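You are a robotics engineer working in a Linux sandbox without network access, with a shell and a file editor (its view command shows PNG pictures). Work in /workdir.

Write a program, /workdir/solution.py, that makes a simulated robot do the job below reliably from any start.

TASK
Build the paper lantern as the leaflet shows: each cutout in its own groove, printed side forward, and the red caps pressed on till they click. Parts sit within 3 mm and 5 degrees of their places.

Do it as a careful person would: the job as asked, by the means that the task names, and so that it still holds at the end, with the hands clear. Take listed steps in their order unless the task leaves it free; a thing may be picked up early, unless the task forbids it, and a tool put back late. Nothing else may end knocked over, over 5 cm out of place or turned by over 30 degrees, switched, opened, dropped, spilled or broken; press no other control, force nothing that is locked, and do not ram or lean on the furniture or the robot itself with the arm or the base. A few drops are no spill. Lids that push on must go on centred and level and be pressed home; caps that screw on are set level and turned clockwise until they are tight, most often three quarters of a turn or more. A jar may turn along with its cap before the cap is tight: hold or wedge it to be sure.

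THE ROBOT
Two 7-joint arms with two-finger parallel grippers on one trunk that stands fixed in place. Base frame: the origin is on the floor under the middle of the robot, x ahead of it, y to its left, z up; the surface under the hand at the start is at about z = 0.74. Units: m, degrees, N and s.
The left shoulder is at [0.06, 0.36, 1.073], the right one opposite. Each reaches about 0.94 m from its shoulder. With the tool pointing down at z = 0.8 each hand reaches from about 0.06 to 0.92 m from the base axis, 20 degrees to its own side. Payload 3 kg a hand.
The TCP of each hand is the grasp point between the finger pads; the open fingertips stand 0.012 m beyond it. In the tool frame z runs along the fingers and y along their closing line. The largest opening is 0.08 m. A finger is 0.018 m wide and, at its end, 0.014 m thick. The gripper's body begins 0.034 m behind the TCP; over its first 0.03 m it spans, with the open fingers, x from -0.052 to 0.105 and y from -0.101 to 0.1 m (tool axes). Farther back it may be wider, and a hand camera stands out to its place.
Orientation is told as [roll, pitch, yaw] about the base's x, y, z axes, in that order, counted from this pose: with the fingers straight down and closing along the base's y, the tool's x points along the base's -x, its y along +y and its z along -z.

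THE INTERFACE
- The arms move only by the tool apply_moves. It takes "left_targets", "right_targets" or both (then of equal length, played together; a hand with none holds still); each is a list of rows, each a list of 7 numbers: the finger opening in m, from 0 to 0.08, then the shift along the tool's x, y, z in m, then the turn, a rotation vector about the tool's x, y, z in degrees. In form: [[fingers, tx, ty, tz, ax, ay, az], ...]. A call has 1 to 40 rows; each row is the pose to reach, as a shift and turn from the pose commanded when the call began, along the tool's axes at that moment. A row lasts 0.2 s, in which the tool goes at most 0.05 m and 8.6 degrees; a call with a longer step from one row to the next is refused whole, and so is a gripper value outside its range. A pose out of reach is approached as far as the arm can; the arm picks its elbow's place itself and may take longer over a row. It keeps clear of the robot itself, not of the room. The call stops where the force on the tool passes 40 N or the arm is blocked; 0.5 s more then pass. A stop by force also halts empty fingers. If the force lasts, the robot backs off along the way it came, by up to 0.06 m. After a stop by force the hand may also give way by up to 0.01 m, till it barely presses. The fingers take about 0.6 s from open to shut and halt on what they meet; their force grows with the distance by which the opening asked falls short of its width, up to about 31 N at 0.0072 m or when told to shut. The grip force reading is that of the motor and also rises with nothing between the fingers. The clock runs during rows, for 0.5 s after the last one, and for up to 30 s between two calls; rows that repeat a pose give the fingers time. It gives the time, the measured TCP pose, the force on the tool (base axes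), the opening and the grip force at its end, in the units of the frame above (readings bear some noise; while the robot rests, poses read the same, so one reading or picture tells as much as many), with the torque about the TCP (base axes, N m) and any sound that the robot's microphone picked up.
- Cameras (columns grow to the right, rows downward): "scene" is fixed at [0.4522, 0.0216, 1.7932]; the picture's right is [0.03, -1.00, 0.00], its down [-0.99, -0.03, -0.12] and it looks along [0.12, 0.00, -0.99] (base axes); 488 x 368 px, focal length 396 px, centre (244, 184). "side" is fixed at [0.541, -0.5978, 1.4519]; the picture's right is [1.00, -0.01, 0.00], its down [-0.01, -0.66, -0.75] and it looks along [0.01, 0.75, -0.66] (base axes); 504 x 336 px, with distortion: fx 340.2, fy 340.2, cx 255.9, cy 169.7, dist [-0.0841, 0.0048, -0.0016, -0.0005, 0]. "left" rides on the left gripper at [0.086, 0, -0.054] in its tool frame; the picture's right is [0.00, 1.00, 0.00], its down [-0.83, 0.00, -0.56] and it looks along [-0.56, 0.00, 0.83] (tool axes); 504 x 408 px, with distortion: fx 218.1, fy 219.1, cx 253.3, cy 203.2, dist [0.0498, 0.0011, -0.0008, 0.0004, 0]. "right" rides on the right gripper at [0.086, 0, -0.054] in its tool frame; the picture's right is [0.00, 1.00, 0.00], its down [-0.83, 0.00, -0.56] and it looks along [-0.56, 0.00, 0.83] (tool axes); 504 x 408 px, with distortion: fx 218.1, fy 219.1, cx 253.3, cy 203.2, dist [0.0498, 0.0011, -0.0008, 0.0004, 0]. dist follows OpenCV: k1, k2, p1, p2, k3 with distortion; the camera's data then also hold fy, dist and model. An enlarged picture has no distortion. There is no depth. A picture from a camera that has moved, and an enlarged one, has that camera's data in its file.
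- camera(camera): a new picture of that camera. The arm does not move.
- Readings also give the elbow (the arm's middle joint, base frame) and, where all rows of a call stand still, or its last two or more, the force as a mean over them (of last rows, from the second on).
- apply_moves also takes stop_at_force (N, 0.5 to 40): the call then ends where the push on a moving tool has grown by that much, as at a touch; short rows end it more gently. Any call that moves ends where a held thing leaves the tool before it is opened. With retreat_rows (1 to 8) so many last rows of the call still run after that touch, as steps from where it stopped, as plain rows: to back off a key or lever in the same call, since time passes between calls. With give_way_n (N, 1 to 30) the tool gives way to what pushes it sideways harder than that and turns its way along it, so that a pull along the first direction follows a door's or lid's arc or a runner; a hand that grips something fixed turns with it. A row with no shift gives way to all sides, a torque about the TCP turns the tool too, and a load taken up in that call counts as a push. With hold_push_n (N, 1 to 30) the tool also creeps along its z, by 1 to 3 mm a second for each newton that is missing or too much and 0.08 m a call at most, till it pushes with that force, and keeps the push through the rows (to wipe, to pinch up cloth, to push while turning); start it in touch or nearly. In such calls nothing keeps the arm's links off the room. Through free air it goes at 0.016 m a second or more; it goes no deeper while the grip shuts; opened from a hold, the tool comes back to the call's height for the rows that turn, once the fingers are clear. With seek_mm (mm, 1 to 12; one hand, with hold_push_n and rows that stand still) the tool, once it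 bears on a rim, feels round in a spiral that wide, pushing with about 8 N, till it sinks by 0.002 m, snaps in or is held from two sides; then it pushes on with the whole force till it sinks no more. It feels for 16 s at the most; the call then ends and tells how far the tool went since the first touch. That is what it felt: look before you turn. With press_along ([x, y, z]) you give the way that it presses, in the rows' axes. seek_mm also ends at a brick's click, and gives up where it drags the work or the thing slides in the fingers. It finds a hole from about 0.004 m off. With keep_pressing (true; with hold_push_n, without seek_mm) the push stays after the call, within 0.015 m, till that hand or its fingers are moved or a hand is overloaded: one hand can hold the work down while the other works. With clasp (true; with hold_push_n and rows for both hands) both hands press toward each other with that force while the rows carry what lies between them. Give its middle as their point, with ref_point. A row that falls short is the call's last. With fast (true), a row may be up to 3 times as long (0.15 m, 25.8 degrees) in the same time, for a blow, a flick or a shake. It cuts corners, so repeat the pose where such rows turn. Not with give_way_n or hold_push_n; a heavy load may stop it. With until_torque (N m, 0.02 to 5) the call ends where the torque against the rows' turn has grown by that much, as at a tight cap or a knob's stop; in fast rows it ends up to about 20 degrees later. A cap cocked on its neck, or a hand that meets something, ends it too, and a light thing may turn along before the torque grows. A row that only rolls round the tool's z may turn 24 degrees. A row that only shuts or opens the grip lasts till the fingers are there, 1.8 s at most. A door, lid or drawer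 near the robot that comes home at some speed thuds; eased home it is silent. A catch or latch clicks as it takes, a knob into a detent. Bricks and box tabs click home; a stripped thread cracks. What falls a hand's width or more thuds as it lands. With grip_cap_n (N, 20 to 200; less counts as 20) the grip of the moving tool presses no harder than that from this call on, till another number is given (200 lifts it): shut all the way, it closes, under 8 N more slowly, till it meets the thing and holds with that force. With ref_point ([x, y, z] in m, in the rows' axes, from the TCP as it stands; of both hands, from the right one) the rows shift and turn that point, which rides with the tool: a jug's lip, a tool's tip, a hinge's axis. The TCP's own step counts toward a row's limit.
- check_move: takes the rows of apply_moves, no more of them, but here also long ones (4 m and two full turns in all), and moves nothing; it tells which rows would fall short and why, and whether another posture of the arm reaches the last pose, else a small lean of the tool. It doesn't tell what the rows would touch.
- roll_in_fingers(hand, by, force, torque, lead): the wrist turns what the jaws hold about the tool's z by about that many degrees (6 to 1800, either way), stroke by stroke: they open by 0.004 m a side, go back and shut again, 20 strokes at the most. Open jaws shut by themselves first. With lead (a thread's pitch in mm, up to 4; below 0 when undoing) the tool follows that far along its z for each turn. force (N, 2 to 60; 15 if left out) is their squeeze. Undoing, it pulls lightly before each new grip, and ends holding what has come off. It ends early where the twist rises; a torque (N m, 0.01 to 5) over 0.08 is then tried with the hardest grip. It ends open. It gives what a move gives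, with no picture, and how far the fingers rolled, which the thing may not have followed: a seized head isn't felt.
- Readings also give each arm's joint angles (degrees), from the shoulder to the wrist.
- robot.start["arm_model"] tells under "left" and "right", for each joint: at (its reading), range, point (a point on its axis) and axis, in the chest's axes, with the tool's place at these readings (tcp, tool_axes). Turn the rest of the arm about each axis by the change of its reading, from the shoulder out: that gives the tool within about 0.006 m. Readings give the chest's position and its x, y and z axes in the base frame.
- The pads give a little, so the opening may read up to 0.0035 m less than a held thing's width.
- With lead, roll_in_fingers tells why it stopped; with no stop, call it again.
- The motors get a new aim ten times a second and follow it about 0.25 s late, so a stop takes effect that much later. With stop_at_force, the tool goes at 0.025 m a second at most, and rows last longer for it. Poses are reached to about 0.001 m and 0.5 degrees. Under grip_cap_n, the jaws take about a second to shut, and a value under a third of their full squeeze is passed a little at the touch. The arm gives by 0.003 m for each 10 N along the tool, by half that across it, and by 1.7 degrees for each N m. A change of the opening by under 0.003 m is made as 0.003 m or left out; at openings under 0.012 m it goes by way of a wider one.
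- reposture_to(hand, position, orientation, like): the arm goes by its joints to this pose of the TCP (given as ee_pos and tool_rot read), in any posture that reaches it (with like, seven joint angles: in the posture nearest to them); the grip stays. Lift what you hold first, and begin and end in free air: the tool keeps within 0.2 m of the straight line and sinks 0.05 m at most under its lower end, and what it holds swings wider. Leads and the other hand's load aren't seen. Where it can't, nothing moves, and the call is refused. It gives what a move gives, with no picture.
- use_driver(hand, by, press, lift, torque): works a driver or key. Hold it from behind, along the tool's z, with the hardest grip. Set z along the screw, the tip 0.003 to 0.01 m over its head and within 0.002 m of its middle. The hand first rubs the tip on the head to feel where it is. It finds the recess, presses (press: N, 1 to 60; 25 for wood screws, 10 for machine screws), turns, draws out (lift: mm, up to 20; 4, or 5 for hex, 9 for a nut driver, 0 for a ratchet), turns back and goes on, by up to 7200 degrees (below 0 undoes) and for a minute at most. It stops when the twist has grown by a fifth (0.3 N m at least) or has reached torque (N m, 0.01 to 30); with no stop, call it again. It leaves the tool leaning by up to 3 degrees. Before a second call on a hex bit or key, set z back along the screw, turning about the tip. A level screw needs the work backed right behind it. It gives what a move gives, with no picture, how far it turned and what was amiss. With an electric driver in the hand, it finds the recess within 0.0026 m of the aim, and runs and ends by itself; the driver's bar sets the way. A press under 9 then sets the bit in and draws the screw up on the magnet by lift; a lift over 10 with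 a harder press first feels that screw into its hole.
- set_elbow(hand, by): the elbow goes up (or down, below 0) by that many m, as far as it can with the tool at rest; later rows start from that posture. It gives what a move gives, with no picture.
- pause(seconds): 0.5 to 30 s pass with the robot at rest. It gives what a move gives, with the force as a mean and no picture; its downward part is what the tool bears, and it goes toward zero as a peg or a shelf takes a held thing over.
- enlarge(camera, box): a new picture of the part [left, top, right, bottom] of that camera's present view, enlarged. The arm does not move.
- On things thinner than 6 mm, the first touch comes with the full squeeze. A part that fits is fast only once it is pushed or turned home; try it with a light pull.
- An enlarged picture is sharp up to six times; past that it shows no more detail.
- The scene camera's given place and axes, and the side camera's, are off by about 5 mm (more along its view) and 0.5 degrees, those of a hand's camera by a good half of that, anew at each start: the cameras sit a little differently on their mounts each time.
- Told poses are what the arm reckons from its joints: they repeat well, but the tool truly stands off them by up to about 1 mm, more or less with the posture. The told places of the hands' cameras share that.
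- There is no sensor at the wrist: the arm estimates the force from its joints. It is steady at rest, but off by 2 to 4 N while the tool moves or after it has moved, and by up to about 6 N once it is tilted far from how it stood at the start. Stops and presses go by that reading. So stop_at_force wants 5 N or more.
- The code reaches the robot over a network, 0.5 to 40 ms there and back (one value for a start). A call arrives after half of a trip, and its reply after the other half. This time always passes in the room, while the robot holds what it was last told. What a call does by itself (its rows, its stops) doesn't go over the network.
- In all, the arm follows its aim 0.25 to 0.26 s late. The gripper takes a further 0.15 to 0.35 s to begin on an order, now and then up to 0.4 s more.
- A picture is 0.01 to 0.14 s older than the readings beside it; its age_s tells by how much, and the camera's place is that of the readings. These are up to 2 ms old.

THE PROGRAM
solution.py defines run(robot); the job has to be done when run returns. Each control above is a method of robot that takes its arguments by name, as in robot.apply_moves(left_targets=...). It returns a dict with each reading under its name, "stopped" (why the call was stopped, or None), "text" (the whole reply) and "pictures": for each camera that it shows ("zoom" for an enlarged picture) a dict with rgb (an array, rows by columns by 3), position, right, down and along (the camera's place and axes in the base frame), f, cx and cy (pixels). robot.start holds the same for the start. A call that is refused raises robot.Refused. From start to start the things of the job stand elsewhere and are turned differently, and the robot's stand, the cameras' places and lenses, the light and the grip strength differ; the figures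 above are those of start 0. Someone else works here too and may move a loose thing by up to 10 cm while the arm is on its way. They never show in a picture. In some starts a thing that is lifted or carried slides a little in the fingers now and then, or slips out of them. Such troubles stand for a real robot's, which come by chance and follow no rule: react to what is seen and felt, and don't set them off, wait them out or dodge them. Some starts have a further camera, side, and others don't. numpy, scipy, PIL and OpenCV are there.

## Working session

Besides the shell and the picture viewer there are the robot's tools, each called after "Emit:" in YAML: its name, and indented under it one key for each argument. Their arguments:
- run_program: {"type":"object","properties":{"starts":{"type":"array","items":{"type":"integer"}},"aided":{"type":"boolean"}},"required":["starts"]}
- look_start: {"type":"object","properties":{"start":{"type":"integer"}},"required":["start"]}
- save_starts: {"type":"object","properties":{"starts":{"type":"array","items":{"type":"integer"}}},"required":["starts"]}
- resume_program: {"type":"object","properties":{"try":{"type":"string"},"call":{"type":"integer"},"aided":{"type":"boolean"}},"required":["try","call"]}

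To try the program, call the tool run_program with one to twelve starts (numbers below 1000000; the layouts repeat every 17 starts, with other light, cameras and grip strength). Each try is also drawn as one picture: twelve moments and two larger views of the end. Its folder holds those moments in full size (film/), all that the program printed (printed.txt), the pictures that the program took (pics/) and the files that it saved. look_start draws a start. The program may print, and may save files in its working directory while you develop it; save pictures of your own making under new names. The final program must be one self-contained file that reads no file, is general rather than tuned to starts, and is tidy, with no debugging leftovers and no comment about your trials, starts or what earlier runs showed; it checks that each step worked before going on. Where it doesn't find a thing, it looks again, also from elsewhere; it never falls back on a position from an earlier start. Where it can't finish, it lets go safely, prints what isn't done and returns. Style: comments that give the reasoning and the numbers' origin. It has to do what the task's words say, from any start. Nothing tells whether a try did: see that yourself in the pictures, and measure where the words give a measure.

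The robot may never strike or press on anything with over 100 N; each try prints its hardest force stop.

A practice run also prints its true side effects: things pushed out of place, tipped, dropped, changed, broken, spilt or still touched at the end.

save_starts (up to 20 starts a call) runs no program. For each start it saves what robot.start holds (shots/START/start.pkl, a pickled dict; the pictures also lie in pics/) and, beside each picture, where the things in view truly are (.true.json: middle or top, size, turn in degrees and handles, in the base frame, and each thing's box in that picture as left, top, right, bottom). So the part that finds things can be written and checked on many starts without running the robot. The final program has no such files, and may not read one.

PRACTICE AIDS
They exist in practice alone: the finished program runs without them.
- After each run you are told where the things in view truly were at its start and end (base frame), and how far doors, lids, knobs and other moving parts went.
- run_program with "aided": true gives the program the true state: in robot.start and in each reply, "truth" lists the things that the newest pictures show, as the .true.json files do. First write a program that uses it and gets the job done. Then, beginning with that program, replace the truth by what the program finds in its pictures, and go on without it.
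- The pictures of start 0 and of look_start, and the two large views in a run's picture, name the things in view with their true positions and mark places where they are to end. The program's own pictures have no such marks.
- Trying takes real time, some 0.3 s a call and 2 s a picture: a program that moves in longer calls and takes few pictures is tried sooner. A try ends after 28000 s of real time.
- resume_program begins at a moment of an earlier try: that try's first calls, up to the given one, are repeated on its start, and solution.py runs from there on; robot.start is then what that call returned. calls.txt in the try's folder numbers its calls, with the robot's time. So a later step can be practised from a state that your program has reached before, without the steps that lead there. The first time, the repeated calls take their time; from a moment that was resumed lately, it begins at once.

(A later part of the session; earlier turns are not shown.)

Emit:
run_program:
  starts: [37,38,40,12,3,4,6,55]

```text
start 37: the program ran to its end; ended at 704 s after 459 calls; force stops 0; side effects: none; picture: runs/031_start37/film.png
truly, at the start (base frame, m): lantern frame middle [0.594, 0.042, 0.815], turned -89.0 degrees; gate cutout middle [0.735, -0.2, 0.806], turned -90.0 degrees; fir cutout middle [0.695, 0.24, 0.806], turned -90.0 degrees; village cutout middle [0.775, -0.2, 0.806], turned -90.0 degrees; forest cutout middle [0.775, 0.24, 0.806], turned -90.0 degrees; mountain cutout middle [0.695, -0.2, 0.806], turned -90.0 degrees; star cutout middle [0.737, 0.24, 0.806], turned -90.0 degrees; diffuser sheet middle [0.815, 0.24, 0.806], turned -90.0 degrees; roof frame middle [0.537, 0.258, 0.763], turned 62.0 degrees; battery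 tealight middle [0.558, -0.145, 0.767], turned -134.0 degrees; battery tealight middle [0.539, -0.208, 0.767], turned 62.0 degrees; pin cap middle [0.61, -0.213, 0.758], turned 1.0 degrees; pin cap middle [0.653, -0.292, 0.758], turned -139.0 degrees; project board middle [0.69, 0.02, 0.744], turned -90.0 degrees; card stand middle [0.755, 0.24, 0.764], turned -90.0 degrees; card stand middle [0.735, -0.2, 0.764], turned -90.0 degrees
truly, at the end (base frame, m): lantern frame middle [0.594, 0.042, 0.815], turned -89.0 degrees; gate cutout middle [0.52, 0.042, 0.814], turned -90.0 degrees; fir cutout middle [0.535, 0.043, 0.814], turned -90.0 degrees; village cutout middle [0.55, 0.042, 0.814], turned -90.0 degrees; forest cutout middle [0.565, 0.043, 0.814], turned -89.0 degrees; mountain cutout middle [0.58, 0.042, 0.814], turned -90.0 degrees; star cutout middle [0.595, 0.043, 0.814], turned -89.0 degrees; diffuser sheet middle [0.61, 0.043, 0.814], turned -89.0 degrees; roof frame middle [0.565, 0.042, 0.882], turned -90.0 degrees; battery tealight middle [0.654, 0.084, 0.781], turned -164.0 degrees; battery tealight middle [0.654, 0.001, 0.781], turned 112.0 degrees; pin cap middle [0.566, -0.041, 0.883], turned 19.0 degrees; pin cap middle [0.565, 0.125, 0.883], turned -100.0 degrees
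A setback: the fir slipped out of the fingers.
A setback: the gate caught 91 mm short of its seat.
A setback: the gate caught 92 mm short of its seat.
A setback: the gate caught 94 mm short of its seat.
A setback: the gate caught 97 mm short of its seat.
The lantern is built.

start 38: the program ran to its end; ended at 667 s after 399 calls; force stops 0; side effects: none; picture: runs/031_start38/film.png
truly, at the start (base frame, m): lantern frame middle [0.677, 0.063, 0.815], turned -112.0 degrees; gate cutout middle [0.785, -0.15, 0.806], turned -90.0 degrees; fir cutout middle [0.745, 0.29, 0.806], turned -90.0 degrees; village cutout middle [0.825, -0.15, 0.806], turned -90.0 degrees; forest cutout middle [0.825, 0.29, 0.806], turned -90.0 degrees; mountain cutout middle [0.745, -0.15, 0.806], turned -90.0 degrees; star cutout middle [0.787, 0.29, 0.806], turned -90.0 degrees; diffuser sheet middle [0.865, 0.29, 0.806], turned -90.0 degrees; roof frame middle [0.606, 0.298, 0.763], turned -99.0 degrees; battery tealight middle [0.567, -0.146, 0.764], turned -126.0 degrees; battery tealight middle [0.649, -0.259, 0.767], turned 94.0 degrees; pin cap middle [0.595, -0.096, 0.758], turned -115.0 degrees; pin cap middle [0.867, -0.229, 0.758], turned -80.0 degrees; card stand middle [0.805, 0.29, 0.764], turned -90.0 degrees; project board middle [0.74, 0.07, 0.744], turned -90.0 degrees
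truly, at the end (base frame, m): lantern frame middle [0.677, 0.063, 0.815], turned -112.0 degrees; gate cutout middle [0.785, -0.15, 0.806], turned -90.0 degrees; fir cutout middle [0.744, 0.29, 0.806], turned -90.0 degrees; village cutout middle [0.825, -0.15, 0.806], turned -90.0 degrees; forest cutout middle [0.824, 0.29, 0.806], turned -90.0 degrees; mountain cutout middle [0.745, -0.15, 0.806], turned -90.0 degrees; star cutout middle [0.787, 0.29, 0.806], turned -90.0 degrees; diffuser sheet middle [0.451, 0.004, 0.741], turned -9.0 degrees; roof frame middle [0.606, 0.298, 0.763], turned -99.0 degrees; battery tealight middle [0.747, 0.079, 0.781], turned -94.0 degrees; battery tealight middle [0.716, 0.003, 0.781], turned -52.0 degrees; pin cap middle [0.595, -0.096, 0.758], turned -115.0 degrees; pin cap middle [0.867, -0.229, 0.758], turned -80.0 degrees; napkin middle [0.443, -0.669, 0.761], its own corners [[0.453, -0.625, 0.74], [0.496, -0.715, 0.747], [0.377, -0.782, 0.74], [0.33, -0.616, 0.74]], 35% lying open
A setback: the tealight slipped out of the fingers.
A setback: the diffuser caught 93 mm short of its seat.
A setback: the diffuser caught 93 mm short of its seat.
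A setback: the diffuser caught 93 mm short of its seat.
A setback: the diffuser caught 92 mm short of its seat.
A setback: the diffuser can't be lined up.
A setback: the diffuser caught 92 mm short of its seat.
A setback: the diffuser slipped out of the fingers.
A setback: neither hand can get hold of the diffuser.
A setback: neither hand can get hold of the diffuser.
A setback: neither hand can get hold of the diffuser.
Stopping, since the diffuser couldn't be built in. Not in place: diffuser, star, mountain, forest, village, fir, gate, roof, cap, cap.

start 40: the program ran to its end; ended at 519 s after 325 calls; force stops 1, the hardest at 40 N; side effects: none; picture: runs/031_start40/film.png
truly, at the start (base frame, m): lantern frame middle [0.6, 0.103, 0.815], turned 12.0 degrees; gate cutout middle [0.785, -0.15, 0.806], turned -90.0 degrees; fir cutout middle [0.745, 0.29, 0.806], turned -90.0 degrees; village cutout middle [0.825, -0.15, 0.806], turned -90.0 degrees; forest cutout middle [0.825, 0.29, 0.806], turned -90.0 degrees; mountain cutout middle [0.745, -0.15, 0.806], turned -90.0 degrees; star cutout middle [0.787, 0.29, 0.806], turned -90.0 degrees; diffuser sheet middle [0.865, 0.29, 0.806], turned -90.0 degrees; roof frame middle [0.556, 0.315, 0.761], turned 9.0 degrees; battery tealight middle [0.493, -0.074, 0.759], turned -54.0 degrees; battery tealight middle [0.47, -0.147, 0.759], turned -172.0 degrees; pin cap middle [0.569, -0.068, 0.75], turned -47.0 degrees; pin cap middle [0.764, -0.273, 0.758], turned -31.0 degrees; card stand middle [0.785, -0.15, 0.764], turned -90.0 degrees; project board middle [0.74, 0.07, 0.744], turned -90.0 degrees
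truly, at the end (base frame, m): lantern frame middle [0.6, 0.103, 0.815], turned 12.0 degrees; gate cutout middle [0.616, 0.031, 0.814], turned 12.0 degrees; fir cutout middle [0.612, 0.046, 0.814], turned 12.0 degrees; village cutout middle [0.608, 0.06, 0.814], turned 12.0 degrees; forest cutout middle [0.605, 0.075, 0.814], turned 12.0 degrees; mountain cutout middle [0.603, 0.089, 0.814], turned 12.0 degrees; star cutout middle [0.6, 0.104, 0.814], turned 12.0 degrees; diffuser sheet middle [0.596, 0.119, 0.814], turned 12.0 degrees; roof frame middle [0.605, 0.075, 0.882], turned 12.0 degrees; battery tealight middle [0.629, 0.17, 0.781], turned 128.0 degrees; battery tealight middle [0.547, 0.153, 0.781], turned -110.0 degrees; pin cap middle [0.524, 0.058, 0.883], turned -67.0 degrees; pin cap middle [0.687, 0.092, 0.883], turned 2.0 degrees; napkin middle [0.443, -0.669, 0.761], its own corners [[0.454, -0.624, 0.74], [0.497, -0.715, 0.747], [0.377, -0.782, 0.74], [0.33, -0.616, 0.74]], 35% lying open
The lantern is built.

start 12: the program ran to its end; ended at 558 s after 345 calls; force stops 0; side effects: none; picture: runs/031_start12/film.png
truly, at the start (base frame, m): lantern frame middle [0.642, 0.17, 0.815], turned -90.0 degrees; gate cutout middle [0.735, -0.05, 0.806], turned -90.0 degrees; fir cutout middle [0.695, 0.39, 0.806], turned -90.0 degrees; village cutout middle [0.775, -0.05, 0.806], turned -90.0 degrees; forest cutout middle [0.775, 0.39, 0.806], turned -90.0 degrees; mountain cutout middle [0.695, -0.05, 0.806], turned -90.0 degrees; star cutout middle [0.737, 0.39, 0.806], turned -90.0 degrees; diffuser sheet middle [0.815, 0.39, 0.806], turned -90.0 degrees; roof frame middle [0.552, 0.435, 0.763], turned -105.0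 degrees; battery tealight middle [0.62, -0.004, 0.767], turned -54.0 degrees; battery tealight middle [0.539, -0.052, 0.767], turned 58.0 degrees; pin cap middle [0.444, -0.027, 0.75], turned -49.0 degrees; pin cap middle [0.696, -0.189, 0.758], turned -145.0 degrees; card stand middle [0.735, -0.05, 0.764], turned -90.0 degrees; card stand middle [0.755, 0.39, 0.764], turned -90.0 degrees; project board middle [0.69, 0.17, 0.744], turned -90.0 degrees
truly, at the end (base frame, m): lantern frame middle [0.642, 0.17, 0.815], turned -90.0 degrees; gate cutout middle [0.568, 0.17, 0.814], turned -90.0 degrees; fir cutout middle [0.583, 0.171, 0.814], turned -90.0 degrees; village cutout middle [0.598, 0.17, 0.814], turned -90.0 degrees; forest cutout middle [0.613, 0.171, 0.814], turned -90.0 degrees; mountain cutout middle [0.629, 0.17, 0.814], turned -90.0 degrees; star cutout middle [0.643, 0.17, 0.814], turned -90.0 degrees; diffuser sheet middle [0.659, 0.17, 0.814], turned -90.0 degrees; roof frame middle [0.614, 0.17, 0.882], turned -90.0 degrees; battery tealight middle [0.702, 0.212, 0.781], turned -12.0 degrees; battery tealight middle [0.702, 0.129, 0.781], turned 99.0 degrees; pin cap middle [0.613, 0.253, 0.883], turned -19.0 degrees; pin cap middle [0.613, 0.087, 0.883], turned -125.0 degrees; napkin middle [0.393, -0.569, 0.761], its own corners [[0.404, -0.524, 0.74], [0.447, -0.615, 0.747], [0.327, -0.682, 0.74], [0.28, -0.516, 0.74]], 35% lying open
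A setback: the tealight had to be set down to be taken anew.
The lantern is built.

start 3: the program ran to its end; ended at 681 s after 397 calls; force stops 0; side effects: none; picture: runs/031_start3/film.png
truly, at the start (base frame, m): lantern frame middle [0.594, 0.042, 0.815], turned -90.0 degrees; gate cutout middle [0.735, -0.2, 0.806], turned -90.0 degrees; fir cutout middle [0.695, 0.24, 0.806], turned -90.0 degrees; village cutout middle [0.775, -0.2, 0.806], turned -90.0 degrees; forest cutout middle [0.775, 0.24, 0.806], turned -90.0 degrees; mountain cutout middle [0.695, -0.2, 0.806], turned -90.0 degrees; star cutout middle [0.737, 0.24, 0.806], turned -90.0 degrees; diffuser sheet middle [0.815, 0.24, 0.806], turned -90.0 degrees; roof frame middle [0.537, 0.258, 0.763], turned 62.0 degrees; battery tealight middle [0.558, -0.145, 0.767], turned -134.0 degrees; battery tealight middle [0.539, -0.208, 0.767], turned 62.0 degrees; pin cap middle [0.61, -0.213, 0.758], turned 1.0 degrees; pin cap middle [0.653, -0.292, 0.758], turned -139.0 degrees; card stand middle [0.755, 0.24, 0.764], turned -90.0 degrees; project board middle [0.69, 0.02, 0.744], turned -90.0 degrees; card stand middle [0.735, -0.2, 0.764], turned -90.0 degrees
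truly, at the end (base frame, m): lantern frame middle [0.594, 0.042, 0.815], turned -90.0 degrees; gate cutout middle [0.52, 0.041, 0.814], turned -90.0 degrees; fir cutout middle [0.535, 0.042, 0.814], turned -90.0 degrees; village cutout middle [0.55, 0.041, 0.814], turned -90.0 degrees; forest cutout middle [0.565, 0.043, 0.814], turned -90.0 degrees; mountain cutout middle [0.58, 0.042, 0.814], turned -89.0 degrees; star cutout middle [0.595, 0.042, 0.814], turned -90.0 degrees; diffuser sheet middle [0.61, 0.042, 0.814], turned -90.0 degrees; roof frame middle [0.565, 0.042, 0.882], turned -90.0 degrees; battery tealight middle [0.653, 0.085, 0.781], turned -174.0 degrees; battery tealight middle [0.653, 0.001, 0.781], turned 102.0 degrees; pin cap middle [0.564, 0.125, 0.883], turned 31.0 degrees; pin cap middle [0.595, -0.322, 0.758], turned -146.0 degrees
A setback: the fir caught 96 mm short of its seat.
A setback: the fingers missed the cap.
A setback: neither hand can get hold of the cap.
A setback: neither hand can get hold of the cap.
A setback: neither hand can get hold of the cap.
Stopping, since the cap couldn't be built in. Not in place: cap.

start 4: the program ran to its end; ended at 511 s after 327 calls; force stops 0; side effects: none; picture: runs/031_start4/film.png
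truly, at the start (base frame, m): lantern frame middle [0.677, 0.064, 0.815], turned -112.0 degrees; gate cutout middle [0.785, -0.15, 0.806], turned -90.0 degrees; fir cutout middle [0.745, 0.29, 0.806], turned -90.0 degrees; village cutout middle [0.825, -0.15, 0.806], turned -90.0 degrees; forest cutout middle [0.825, 0.29, 0.806], turned -90.0 degrees; mountain cutout middle [0.745, -0.15, 0.806], turned -90.0 degrees; star cutout middle [0.787, 0.29, 0.806], turned -90.0 degrees; diffuser sheet middle [0.865, 0.29, 0.806], turned -90.0 degrees; roof frame middle [0.606, 0.298, 0.763], turned -99.0 degrees; battery tealight middle [0.567, -0.146, 0.764], turned -126.0 degrees; battery tealight middle [0.649, -0.259, 0.767], turned 94.0 degrees; pin cap middle [0.595, -0.096, 0.758], turned -115.0 degrees; pin cap middle [0.867, -0.229, 0.758], turned -80.0 degrees; project board middle [0.74, 0.07, 0.744], turned -90.0 degrees; card stand middle [0.805, 0.29, 0.764], turned -90.0 degrees; card stand middle [0.785, -0.15, 0.764], turned -90.0 degrees
truly, at the end (base frame, m): lantern frame middle [0.677, 0.064, 0.815], turned -112.0 degrees; gate cutout middle [0.609, 0.092, 0.814], turned -112.0 degrees; fir cutout middle [0.623, 0.086, 0.814], turned -112.0 degrees; village cutout middle [0.636, 0.08, 0.814], turned -112.0 degrees; forest cutout middle [0.651, 0.075, 0.814], turned -112.0 degrees; mountain cutout middle [0.664, 0.069, 0.814], turned -112.0 degrees; star cutout middle [0.678, 0.063, 0.814], turned -112.0 degrees; diffuser sheet middle [0.693, 0.058, 0.814], turned -112.0 degrees; roof frame middle [0.65, 0.075, 0.882], turned -112.0 degrees; battery tealight middle [0.748, 0.08, 0.781], turned -99.0 degrees; battery tealight middle [0.716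, 0.004, 0.781], turned -118.0 degrees; pin cap middle [0.619, -0.002, 0.883], turned -120.0 degrees; pin cap middle [0.681, 0.152, 0.883], turned -1.0 degrees; napkin middle [0.443, -0.669, 0.761], its own corners [[0.454, -0.624, 0.74], [0.497, -0.715, 0.747], [0.377, -0.782, 0.74], [0.33, -0.616, 0.74]], 35% lying open
The lantern is built.

start 6: the program ran to its end; ended at 550 s after 354 calls; force stops 0; side effects: none; picture: runs/031_start6/film.png
truly, at the start (base frame, m): lantern frame middle [0.6, 0.103, 0.815], turned 12.0 degrees; gate cutout middle [0.785, -0.15, 0.806], turned -90.0 degrees; fir cutout middle [0.745, 0.29, 0.806], turned -90.0 degrees; village cutout middle [0.825, -0.15, 0.806], turned -90.0 degrees; forest cutout middle [0.825, 0.29, 0.806], turned -90.0 degrees; mountain cutout middle [0.745, -0.15, 0.806], turned -90.0 degrees; star cutout middle [0.787, 0.29, 0.806], turned -90.0 degrees; diffuser sheet middle [0.865, 0.29, 0.806], turned -90.0 degrees; roof frame middle [0.556, 0.315, 0.761], turned 9.0 degrees; battery tealight middle [0.493, -0.074, 0.759], turned -54.0 degrees; battery tealight middle [0.47, -0.147, 0.759], turned -172.0 degrees; pin cap middle [0.569, -0.068, 0.75], turned -47.0 degrees; pin cap middle [0.764, -0.273, 0.758], turned -31.0 degrees; card stand middle [0.805, 0.29, 0.764], turned -90.0 degrees; project board middle [0.74, 0.07, 0.744], turned -90.0 degrees; card stand middle [0.785, -0.15, 0.764], turned -90.0 degrees
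truly, at the end (base frame, m): lantern frame middle [0.6, 0.103, 0.815], turned 12.0 degrees; gate cutout middle [0.615, 0.03, 0.814], turned 12.0 degrees; fir cutout middle [0.612, 0.046, 0.814], turned 12.0 degrees; village cutout middle [0.609, 0.06, 0.814], turned 12.0 degrees; forest cutout middle [0.606, 0.075, 0.814], turned 12.0 degrees; mountain cutout middle [0.603, 0.089, 0.814], turned 12.0 degrees; star cutout middle [0.6, 0.104, 0.814], turned 11.0 degrees; diffuser sheet middle [0.597, 0.118, 0.814], turned 12.0 degrees; roof frame middle [0.606, 0.075, 0.882], turned 12.0 degrees; battery tealight middle [0.629, 0.17, 0.781], turned 122.0 degrees; battery tealight middle [0.547, 0.153, 0.781], turned -111.0 degrees; pin cap middle [0.524, 0.058, 0.883], turned -64.0 degrees; pin cap middle [0.687, 0.092, 0.883], turned 2.0 degrees; napkin middle [0.443, -0.669, 0.761], its own corners [[0.453, -0.625, 0.74], [0.496, -0.715, 0.747], [0.377, -0.782, 0.74], [0.33, -0.616, 0.74]], 35% lying open
The lantern is built.

start 55: the program ran to its end; ended at 521 s after 327 calls; force stops 0; side effects: none; picture: runs/031_start55/film.png
truly, at the start (base frame, m): lantern frame middle [0.677, 0.064, 0.815], turned -112.0 degrees; gate cutout middle [0.785, -0.15, 0.806], turned -90.0 degrees; fir cutout middle [0.745, 0.29, 0.806], turned -90.0 degrees; village cutout middle [0.825, -0.15, 0.806], turned -90.0 degrees; forest cutout middle [0.825, 0.29, 0.806], turned -90.0 degrees; mountain cutout middle [0.745, -0.15, 0.806], turned -90.0 degrees; star cutout middle [0.787, 0.29, 0.806], turned -90.0 degrees; diffuser sheet middle [0.865, 0.29, 0.806], turned -90.0 degrees; roof frame middle [0.606, 0.298, 0.763], turned -99.0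 degrees; battery tealight middle [0.567, -0.146, 0.764], turned -126.0 degrees; battery tealight middle [0.649, -0.259, 0.767], turned 94.0 degrees; pin cap middle [0.595, -0.096, 0.758], turned -115.0 degrees; pin cap middle [0.867, -0.229, 0.758], turned -80.0 degrees; card stand middle [0.785, -0.15, 0.764], turned -90.0 degrees
truly, at the end (base frame, m): lantern frame middle [0.677, 0.064, 0.815], turned -112.0 degrees; gate cutout middle [0.608, 0.091, 0.814], turned -112.0 degrees; fir cutout middle [0.623, 0.087, 0.814], turned -112.0 degrees; village cutout middle [0.636, 0.079, 0.814], turned -112.0 degrees; forest cutout middle [0.65, 0.075, 0.814], turned -112.0 degrees; mountain cutout middle [0.664, 0.069, 0.814], turned -112.0 degrees; star cutout middle [0.678, 0.064, 0.814], turned -112.0 degrees; diffuser sheet middle [0.692, 0.058, 0.814], turned -112.0 degrees; roof frame middle [0.65, 0.074, 0.882], turned -112.0 degrees; battery tealight middle [0.748, 0.08, 0.781], turned -97.0 degrees; battery tealight middle [0.716, 0.003, 0.781], turned 162.0 degrees; pin cap middle [0.681, 0.152, 0.883], turned -127.0 degrees; pin cap middle [0.619, -0.002, 0.883], turned 9.0 degrees; napkin middle [0.443, -0.669, 0.761], its own corners [[0.454, -0.624, 0.74], [0.497, -0.715, 0.747], [0.377, -0.782, 0.74], [0.33, -0.616, 0.74]], 35% lying open
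The lantern is built.
```

```bash
cd /workdir; n=$(grep -n "plan diffuser" runs/031_start38/log.txt | head -1 | cut -d: -f1); sed -n "$n,+95p" runs/031_start38/log.txt | cut -c1-200
```

```text
132 249.1 plan diffuser left grasp [-15.0 -4.2 100.9] lean 2 width 2.06 odd False tool tilt 3 cpu 0.6
132 249.1 take 
133 250.8     apply r 1 [45.9 0.0 -0.1 -20.5]  -> [727.5 -13.2 974.3] F [0.7 -0.8 -0.7] w 46.0 g 0 
134 254.3     repos r 1 [0.0 0.0 0.0 0.0] {'hand': 'right', 'position': [0.35009999999999997, -0.41, 1.103], 'orientation': [0.0, 0.0, 0.0], 'like': [0.0, -50.0, 0.0, 155.0, 0.0, 75.0, 0.0]} -> [350.2
135 258.1     apply l 16 [22.1 -509.4 -103.6 156.3]  -> [858.4 305.1 944.6] F [-2.4 -0.6 1.2] w 22.0 g 0 
136 258.1   fit [136] stand 0.94/154 moved [0.0 -0.3 -0.6][-0.1 -0.1 -0.1] at [806.3 290.0 748.0] -89.9 tilt 0.1
136 258.1   fit [136] diffuser 0.96/112 moved [0.1 0.0 -0.2][0.0 0.1 0.0] at [866.3 290.1 753.8] -89.8 tilt 0.0
137 261.2     apply l 4 [22.1 -0.1 -1.3 50.1] {'stop_at_force': 8.0} -> [859.3 305.0 894.8] F [-1.8 -0.2 1.9] w 22.0 g 0 
138 261.2   fit [138] diffuser 0.95/110 moved [-0.2 -0.2 -0.3][-0.2 0.1 0.0] at [866.1 290.3 753.6] -89.8 tilt 0.0
138 261.2   fit [136, 138] diffuser 0.95/222 moved [-0.1 -0.2 -0.3][-0.2 0.1 0.0] at [866.1 290.2 753.6] -89.8 tilt 0.0
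138 261.2 close_on 
139 262.1     apply l 1 [22.1 0.1 0.1 15.1]  -> [860.3 305.4 880.0] F [-1.7 1.0 2.5] w 22.0 g 0 
140 264.0     apply l 3 [22.1 0.1 -0.2 25.1] {'stop_at_force': 8.0} -> [861.0 305.3 854.6] F [-2.3 1.0 1.5] w 22.0 g 0 
141 264.9     apply l 1 [0.0 0.0 0.0 0.0]  -> [861.2 305.2 854.7] F [-0.5 -0.1 2.2] w 1.3 g 43 
142 266.8     apply l 7 [0.0 0.9 4.4 -158.4]  -> [858.5 306.1 1013.5] F [0.1 -0.9 2.3] w 1.3 g 43 
142 266.8 set_in left  
143 269.6     apply l 10 [0.0 -235.8 -159.8 -7.6]  -> [698.6 70.8 1013.2] F [-2.4 -0.5 3.2] w 1.0 g 43 
143 269.6       off seat [-0.2 1.1 150.7][-0.1 0.0 0.0]
145 269.6   fit [144, 145] frame 0.95/897 moved [-0.2 -0.1 -0.1][0.1 0.0 -0.2] at [651.2 73.8 747.3] -111.9 tilt 0.2
145 269.6   fit [145] corners 0.50/6 moved [-0.3 0.0 -0.1][-0.0 -0.1 0.0] at [-15.4 0.0 101.1] 180.0 tilt 0.4
145 269.6 show_card left
146 273.9     apply l 17 [0.0 -114.5 -255.2 -66.3]  -> [418.5 59.0 1078.8] F [-1.2 -1.1 2.2] w 1.0 g 43 
147 277.8     apply r 17 [80.0 -69.6 209.0 -45.2]  -> [419.8 -201.1 1147.7] F [-0.9 -1.8 -0.4] w 80.0 g 0 
148 278.9     set_e r 1 [0.0 0.0 0.0 0.0] {'hand': 'right', 'by': 0.3} -> [419.6 -201.0 1147.9] F [-0.5 -0.5 -0.7] w 80.0 g 0 right hand out of reach, approached as far as the arm can: row 1
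149 278.9   fit [149] diffuser 0.91/164 moved [0.7 0.6 0.4][-0.0 -0.3 -0.0] at [419.6 59.7 1073.3] -180.0 tilt 177.2
150 281.4     repos r 1 [0.0 0.0 0.0 0.0] {'hand': 'right', 'position': [0.35009999999999997, -0.41, 1.103], 'orientation': [0.0, 0.0, 0.0], 'like': [0.0, -50.0, 0.0, 155.0, 0.0, 75.0, 0.0]} -> [349.8
151 285.4     apply l 17 [0.0 -278.4 12.4 61.8]  -> [697.6 72.2 1018.3] F [-1.0 0.5 -0.6] w 1.0 g 44 
151 285.4       off seat [-1.2 -0.3 150.2][-0.2 0.1 0.1]
153 285.4   fit [152, 153] frame 0.96/921 moved [-0.1 -0.2 0.2][-0.1 0.0 0.0] at [651.0 74.0 747.5] -111.8 tilt 0.1
153 285.4   fit [153] corners 1.00/6 moved [1.2 -0.0 -0.0][-0.0 -0.1 -0.0] at [-11.3 -0.0 107.6] -180.0 tilt 2.6
154 288.1     apply l 3 [0.0 1.6 0.6 38.8] {'stop_at_force': 8.0} -> [697.7 71.9 979.4] F [-2.2 1.5 1.3] w 1.0 g 43 
154 288.1       off seat [0.1 -0.3 110.8][-0.1 -0.0 0.0]
156 288.1   fit [155, 156] frame 0.94/929 moved [-0.0 -0.1 -0.2][0.1 -0.0 -0.0] at [651.4 73.9 747.3] -111.9 tilt 0.1
156 288.1   fit [156] corners 0.67/6 moved [0.1 -0.0 0.3][0.0 0.2 -0.0] at [-10.2 -0.0 107.2] -180.0 tilt 3.0
156 288.1 show_card left
157 289.4     apply l 2 [0.0 -1.8 -0.0 -39.8]  -> [697.5 71.6 1018.7] F [-0.6 0.0 2.1] w 1.0 g 43 
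157 289.4       off seat [-0.6 -0.2 150.5][-0.3 0.3 0.1]
158 293.3     apply l 17 [0.0 -117.0 -254.7 -55.4]  -> [419.1 59.9 1080.0] F [-1.2 -1.9 1.9] w 1.0 g 43 
159 297.3     apply r 17 [80.0 -68.6 209.4 -44.5]  -> [418.4 -200.4 1147.6] F [1.2 -1.1 -0.7] w 80.0 g 0 
160 298.3     set_e r 1 [0.0 0.0 0.0 0.0] {'hand': 'right', 'by': 0.3} -> [418.4 -200.1 1147.7] F [0.2 -0.4 -0.5] w 80.0 g 0 right hand out of reach, approached as far as the arm can: row 1
161 298.3   fit [161] diffuser 0.88/162 moved [0.4 0.3 0.1][0.0 -0.2 -0.0] at [419.3 60.2 1079.7] -180.0 tilt 179.9
162 300.9     repos r 1 [0.0 0.0 0.0 0.0] {'hand': 'right', 'position': [0.35009999999999997, -0.41, 1.103], 'orientation': [0.0, 0.0, 0.0], 'like': [0.0, -50.0, 0.0, 155.0, 0.0, 75.0, 0.0]} -> [350.0
163 304.8     apply l 17 [0.0 -278.2 11.3 60.2]  -> [697.3 71.6 1020.1] F [-2.6 -1.4 2.3] w 1.0 g 43 
163 304.8       off seat [0.0 0.5 151.6][0.2 -0.2 0.0]
165 304.8   fit [164, 165] frame 0.95/921 moved [-0.2 -0.1 0.3][-0.0 0.0 0.0] at [651.2 73.7 747.5] -111.8 tilt 0.1
165 304.8   fit [165] corners 1.00/6 moved [1.2 -0.0 -0.0][-0.0 -0.1 -0.0] at [-11.3 -0.0 107.6] -180.0 tilt 2.6
166 307.7     apply l 4 [0.0 3.2 -0.5 40.7] {'stop_at_force': 8.0} -> [697.2 72.4 979.0] F [-1.2 0.4 0.4] w 1.0 g 43 
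166 307.7       off seat [0.4 -0.1 110.6][0.3 -0.4 0.1]
168 307.7   fit [167, 168] frame 0.94/931 moved [0.1 -0.1 -0.2][0.0 0.0 -0.0] at [651.2 74.1 747.3] -111.9 tilt 0.1
168 307.7   fit [168] corners 0.50/6 moved [-0.1 -0.0 0.4][0.0 0.3 -0.0] at [-10.1 -0.0 107.2] -180.0 tilt 3.0
169 308.9     apply l 2 [0.0 -0.9 -0.0 1.2]  -> [697.4 70.9 977.9] F [-1.7 1.2 1.1] w 1.0 g 44 
169 308.9       off seat [0.6 0.7 109.8][0.3 0.0 0.1]
170 310.2     apply l 20 [0.0 5.2 -0.6 98.3] {'stop_at_force': 8.0} -> [697.4 71.9 972.8] F [-1.6 1.2 1.4] w 1.0 g 43 stopped in row 4 (left hand): touch
170 310.2       off seat [-0.6 0.3 104.7][0.3 0.1 0.1]
171 310.9     apply l 1 [0.0 -0.3 0.0 -6.2]  -> [696.8 71.4 979.0] F [-3.0 1.4 1.0] w 1.0 g 43 
171 310.9       off seat [-0.1 -0.1 110.8][0.3 0.2 0.1]
171 310.9 TROUBLE the diffuser caught 93 mm short of its seat
171 310.9 set_in left  
172 311.8     apply l 2 [0.0 -1.9 0.3 -39.9]  -> [697.3 72.1 1018.8] F [-1.1 0.8 1.5] w 1.0 g 42 
172 311.8       off seat [-0.9 0.4 150.6][0.4 0.2 0.1]
173 312.9     apply l 3 [0.0 -0.7 -0.2 -0.1]  -> [696.6 71.2 1018.9] F [-1.5 1.8 1.2] w 1.0 g 43 
173 312.9       off seat [0.2 -0.1 150.7][0.3 0.2 0.1]
175 312.9   fit [174, 175] frame 0.95/923 moved [-0.0 0.0 0.2][-0.0 -0.0 0.0] at [651.1 73.7 747.5] -111.8 tilt 0.1
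175 312.9   fit [175] corners 0.50/6 moved [0.1 -0.0 0.1][-0.0 0.0 0.0] at [-10.3 -0.0 107.5] 180.0 tilt 2.8
175 312.9 show_card left
176 317.2     apply l 17 [0.0 -116.3 -253.1 -57.3]  -> [420.0 60.2 1080.9] F [-2.1 1.4 1.4] w 1.0 g 43 
177 321.1     apply r 17 [80.0 -69.1 210.1 -45.3]  -> [418.7 -200.0 1148.2] F [1.3 -1.2 -0.4] w 80.0 g 0 
178 322.2     set_e r 1 [0.0 0.0 0.0 0.0] {'hand': 'right', 'by': 0.3} -> [418.5 -200.0 1148.2] F [0.8 -1.1 0.1] w 80.0 g 0 right hand out of reach, approached as far as the arm can: row 1
179 322.2   fit [179] diffuser 0.84/163 moved [0.2 0.2 0.0][0.0 0.0 0.0] at [420.1 60.4 1081.0] 179.8 tilt 179.3
180 324.8     repos r 1 [0.0 0.0 0.0 0.0] {'hand': 'right', 'position': [0.35009999999999997, -0.41, 1.103], 'orientation': [0.0, 0.0, 0.0], 'like': [0.0, -50.0, 0.0, 155.0, 0.0, 75.0, 0.0]} -> [350.2
181 328.7     apply l 17 [0.0 -277.4 11.3 60.9]  -> [696.2 71.1 1019.3] F [-1.1 0.0 3.7] w 1.0 g 43 
181 328.7       off seat [-0.6 -0.9 150.8][0.0 0.3 0.1]
183 328.7   fit [182, 183] frame 0.96/908 moved [-0.1 0.1 -0.1][-0.0 0.0 -0.0] at [651.2 73.8 747.4] -111.9 tilt 0.1
183 328.7   fit [183] corners 0.50/6 moved [0.6 -0.0 0.3][0.0 0.2 -0.0] at [-12.0 -0.0 107.0] -180.0 tilt 2.0
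183 328.7 show_card left
184 333.0     apply l 17 [0.0 -114.6 -253.4 -58.1]  -> [418.9 60.3 1080.1] F [-3.3 -0.5 0.2] w 1.0 g 43 
185 336.9     apply r 17 [80.0 -68.8 210.3 -44.0]  -> [418.8 -199.4 1147.1] F [-1.2 -0.2 0.7] w 80.0 g 0 
186 338.1     set_e r 1 [0.0 0.0 0.0 0.0] {'hand': 'right', 'by': 0.3} -> [418.9 -199.6 1147.1] F [-1.0 -1.1 -0.3] w 80.0 g 0 right hand out of reach, approached as far as the arm can: row 1
187 338.1   fit [187] diffuser 0.95/164 moved [0.1 0.6 0.5][-0.0 -0.2 0.0] at [419.4 60.8 1080.0] -180.0 tilt 179.5
188 340.6     repos r 1 [0.0 0.0 0.0 0.0] {'hand': 'right', 'position': [0.35009999999999997, -0.41, 1.103], 'orientation': [0.0, 0.0, 0.0], 'like': [0.0, -50.0, 0.0, 155.0, 0.0, 75.0, 0.0]} -> [349.7
189 344.6     apply l 17 [0.0 -278.1 10.8 61.2]  -> [697.0 71.1 1018.6] F [-2.4 -0.4 1.3] w 1.0 g 43 
189 344.6       off seat [-0.8 -0.5 150.0][-0.2 0.2 0.3]
191 344.6   fit [190, 191] frame 0.95/914 moved [-0.2 -0.1 0.1][0.0 0.0 0.0] at [651.2 73.9 747.5] -111.8 tilt 0.1
191 344.6   fit [191] corners 0.50/6 moved [0.6 0.0 0.4][-0.0 0.2 0.0] at [-12.0 0.0 107.0] 180.0 tilt 2.0
192 347.4     apply l 3 [0.0 0.9 1.0 39.6] {'stop_at_force': 8.0} -> [697.8 70.6 979.4] F [-0.8 0.3 0.8] w 1.0 g 43 
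192 347.4       off seat [0.0 -0.0 111.3][-0.3 0.4 -0.2]
194 347.4   fit [193, 194] frame 0.94/907 moved [-0.0 0.1 -0.1][0.1 -0.0 -0.0] at [651.3 73.9 747.3] -111.9 tilt 0.1
194 347.4   fit [194] corners 0.50/6 moved [0.5 -0.0 0.4][-0.0 0.2 0.0] at [-11.9 -0.0 107.0] 180.0 tilt 2.0
195 348.7     apply l 2 [0.0 0.2 -0.2 1.1]  -> [697.7 70.5 978.3] F [-0.9 0.0 1.4] w 1.0 g 43 
195 348.7       off seat [0.3 0.2 110.2][-0.3 0.4 -0.2]
196 349.9     apply l 20 [0.0 2.8 0.4 98.6] {'stop_at_force': 8.0} -> [698.8 71.3 972.3] F [-0.7 0.0 2.8] w 1.0 g 43 stopped in row 4 (left hand): touch
196 349.9       off seat [-0.9 0.8 104.2][-0.4 0.4 -0.1]
197 350.6     apply l 1 [0.0 -0.2 -0.0 -6.7]  -> [698.1 70.3 979.7] F [-1.7 0.1 2.8] w 1.0 g 43 
197 350.6       off seat [0.3 0.7 111.6][-0.3 0.4 -0.1]
197 350.6 TROUBLE the diffuser caught 93 mm short of its seat
197 350.6 set_in left  
```

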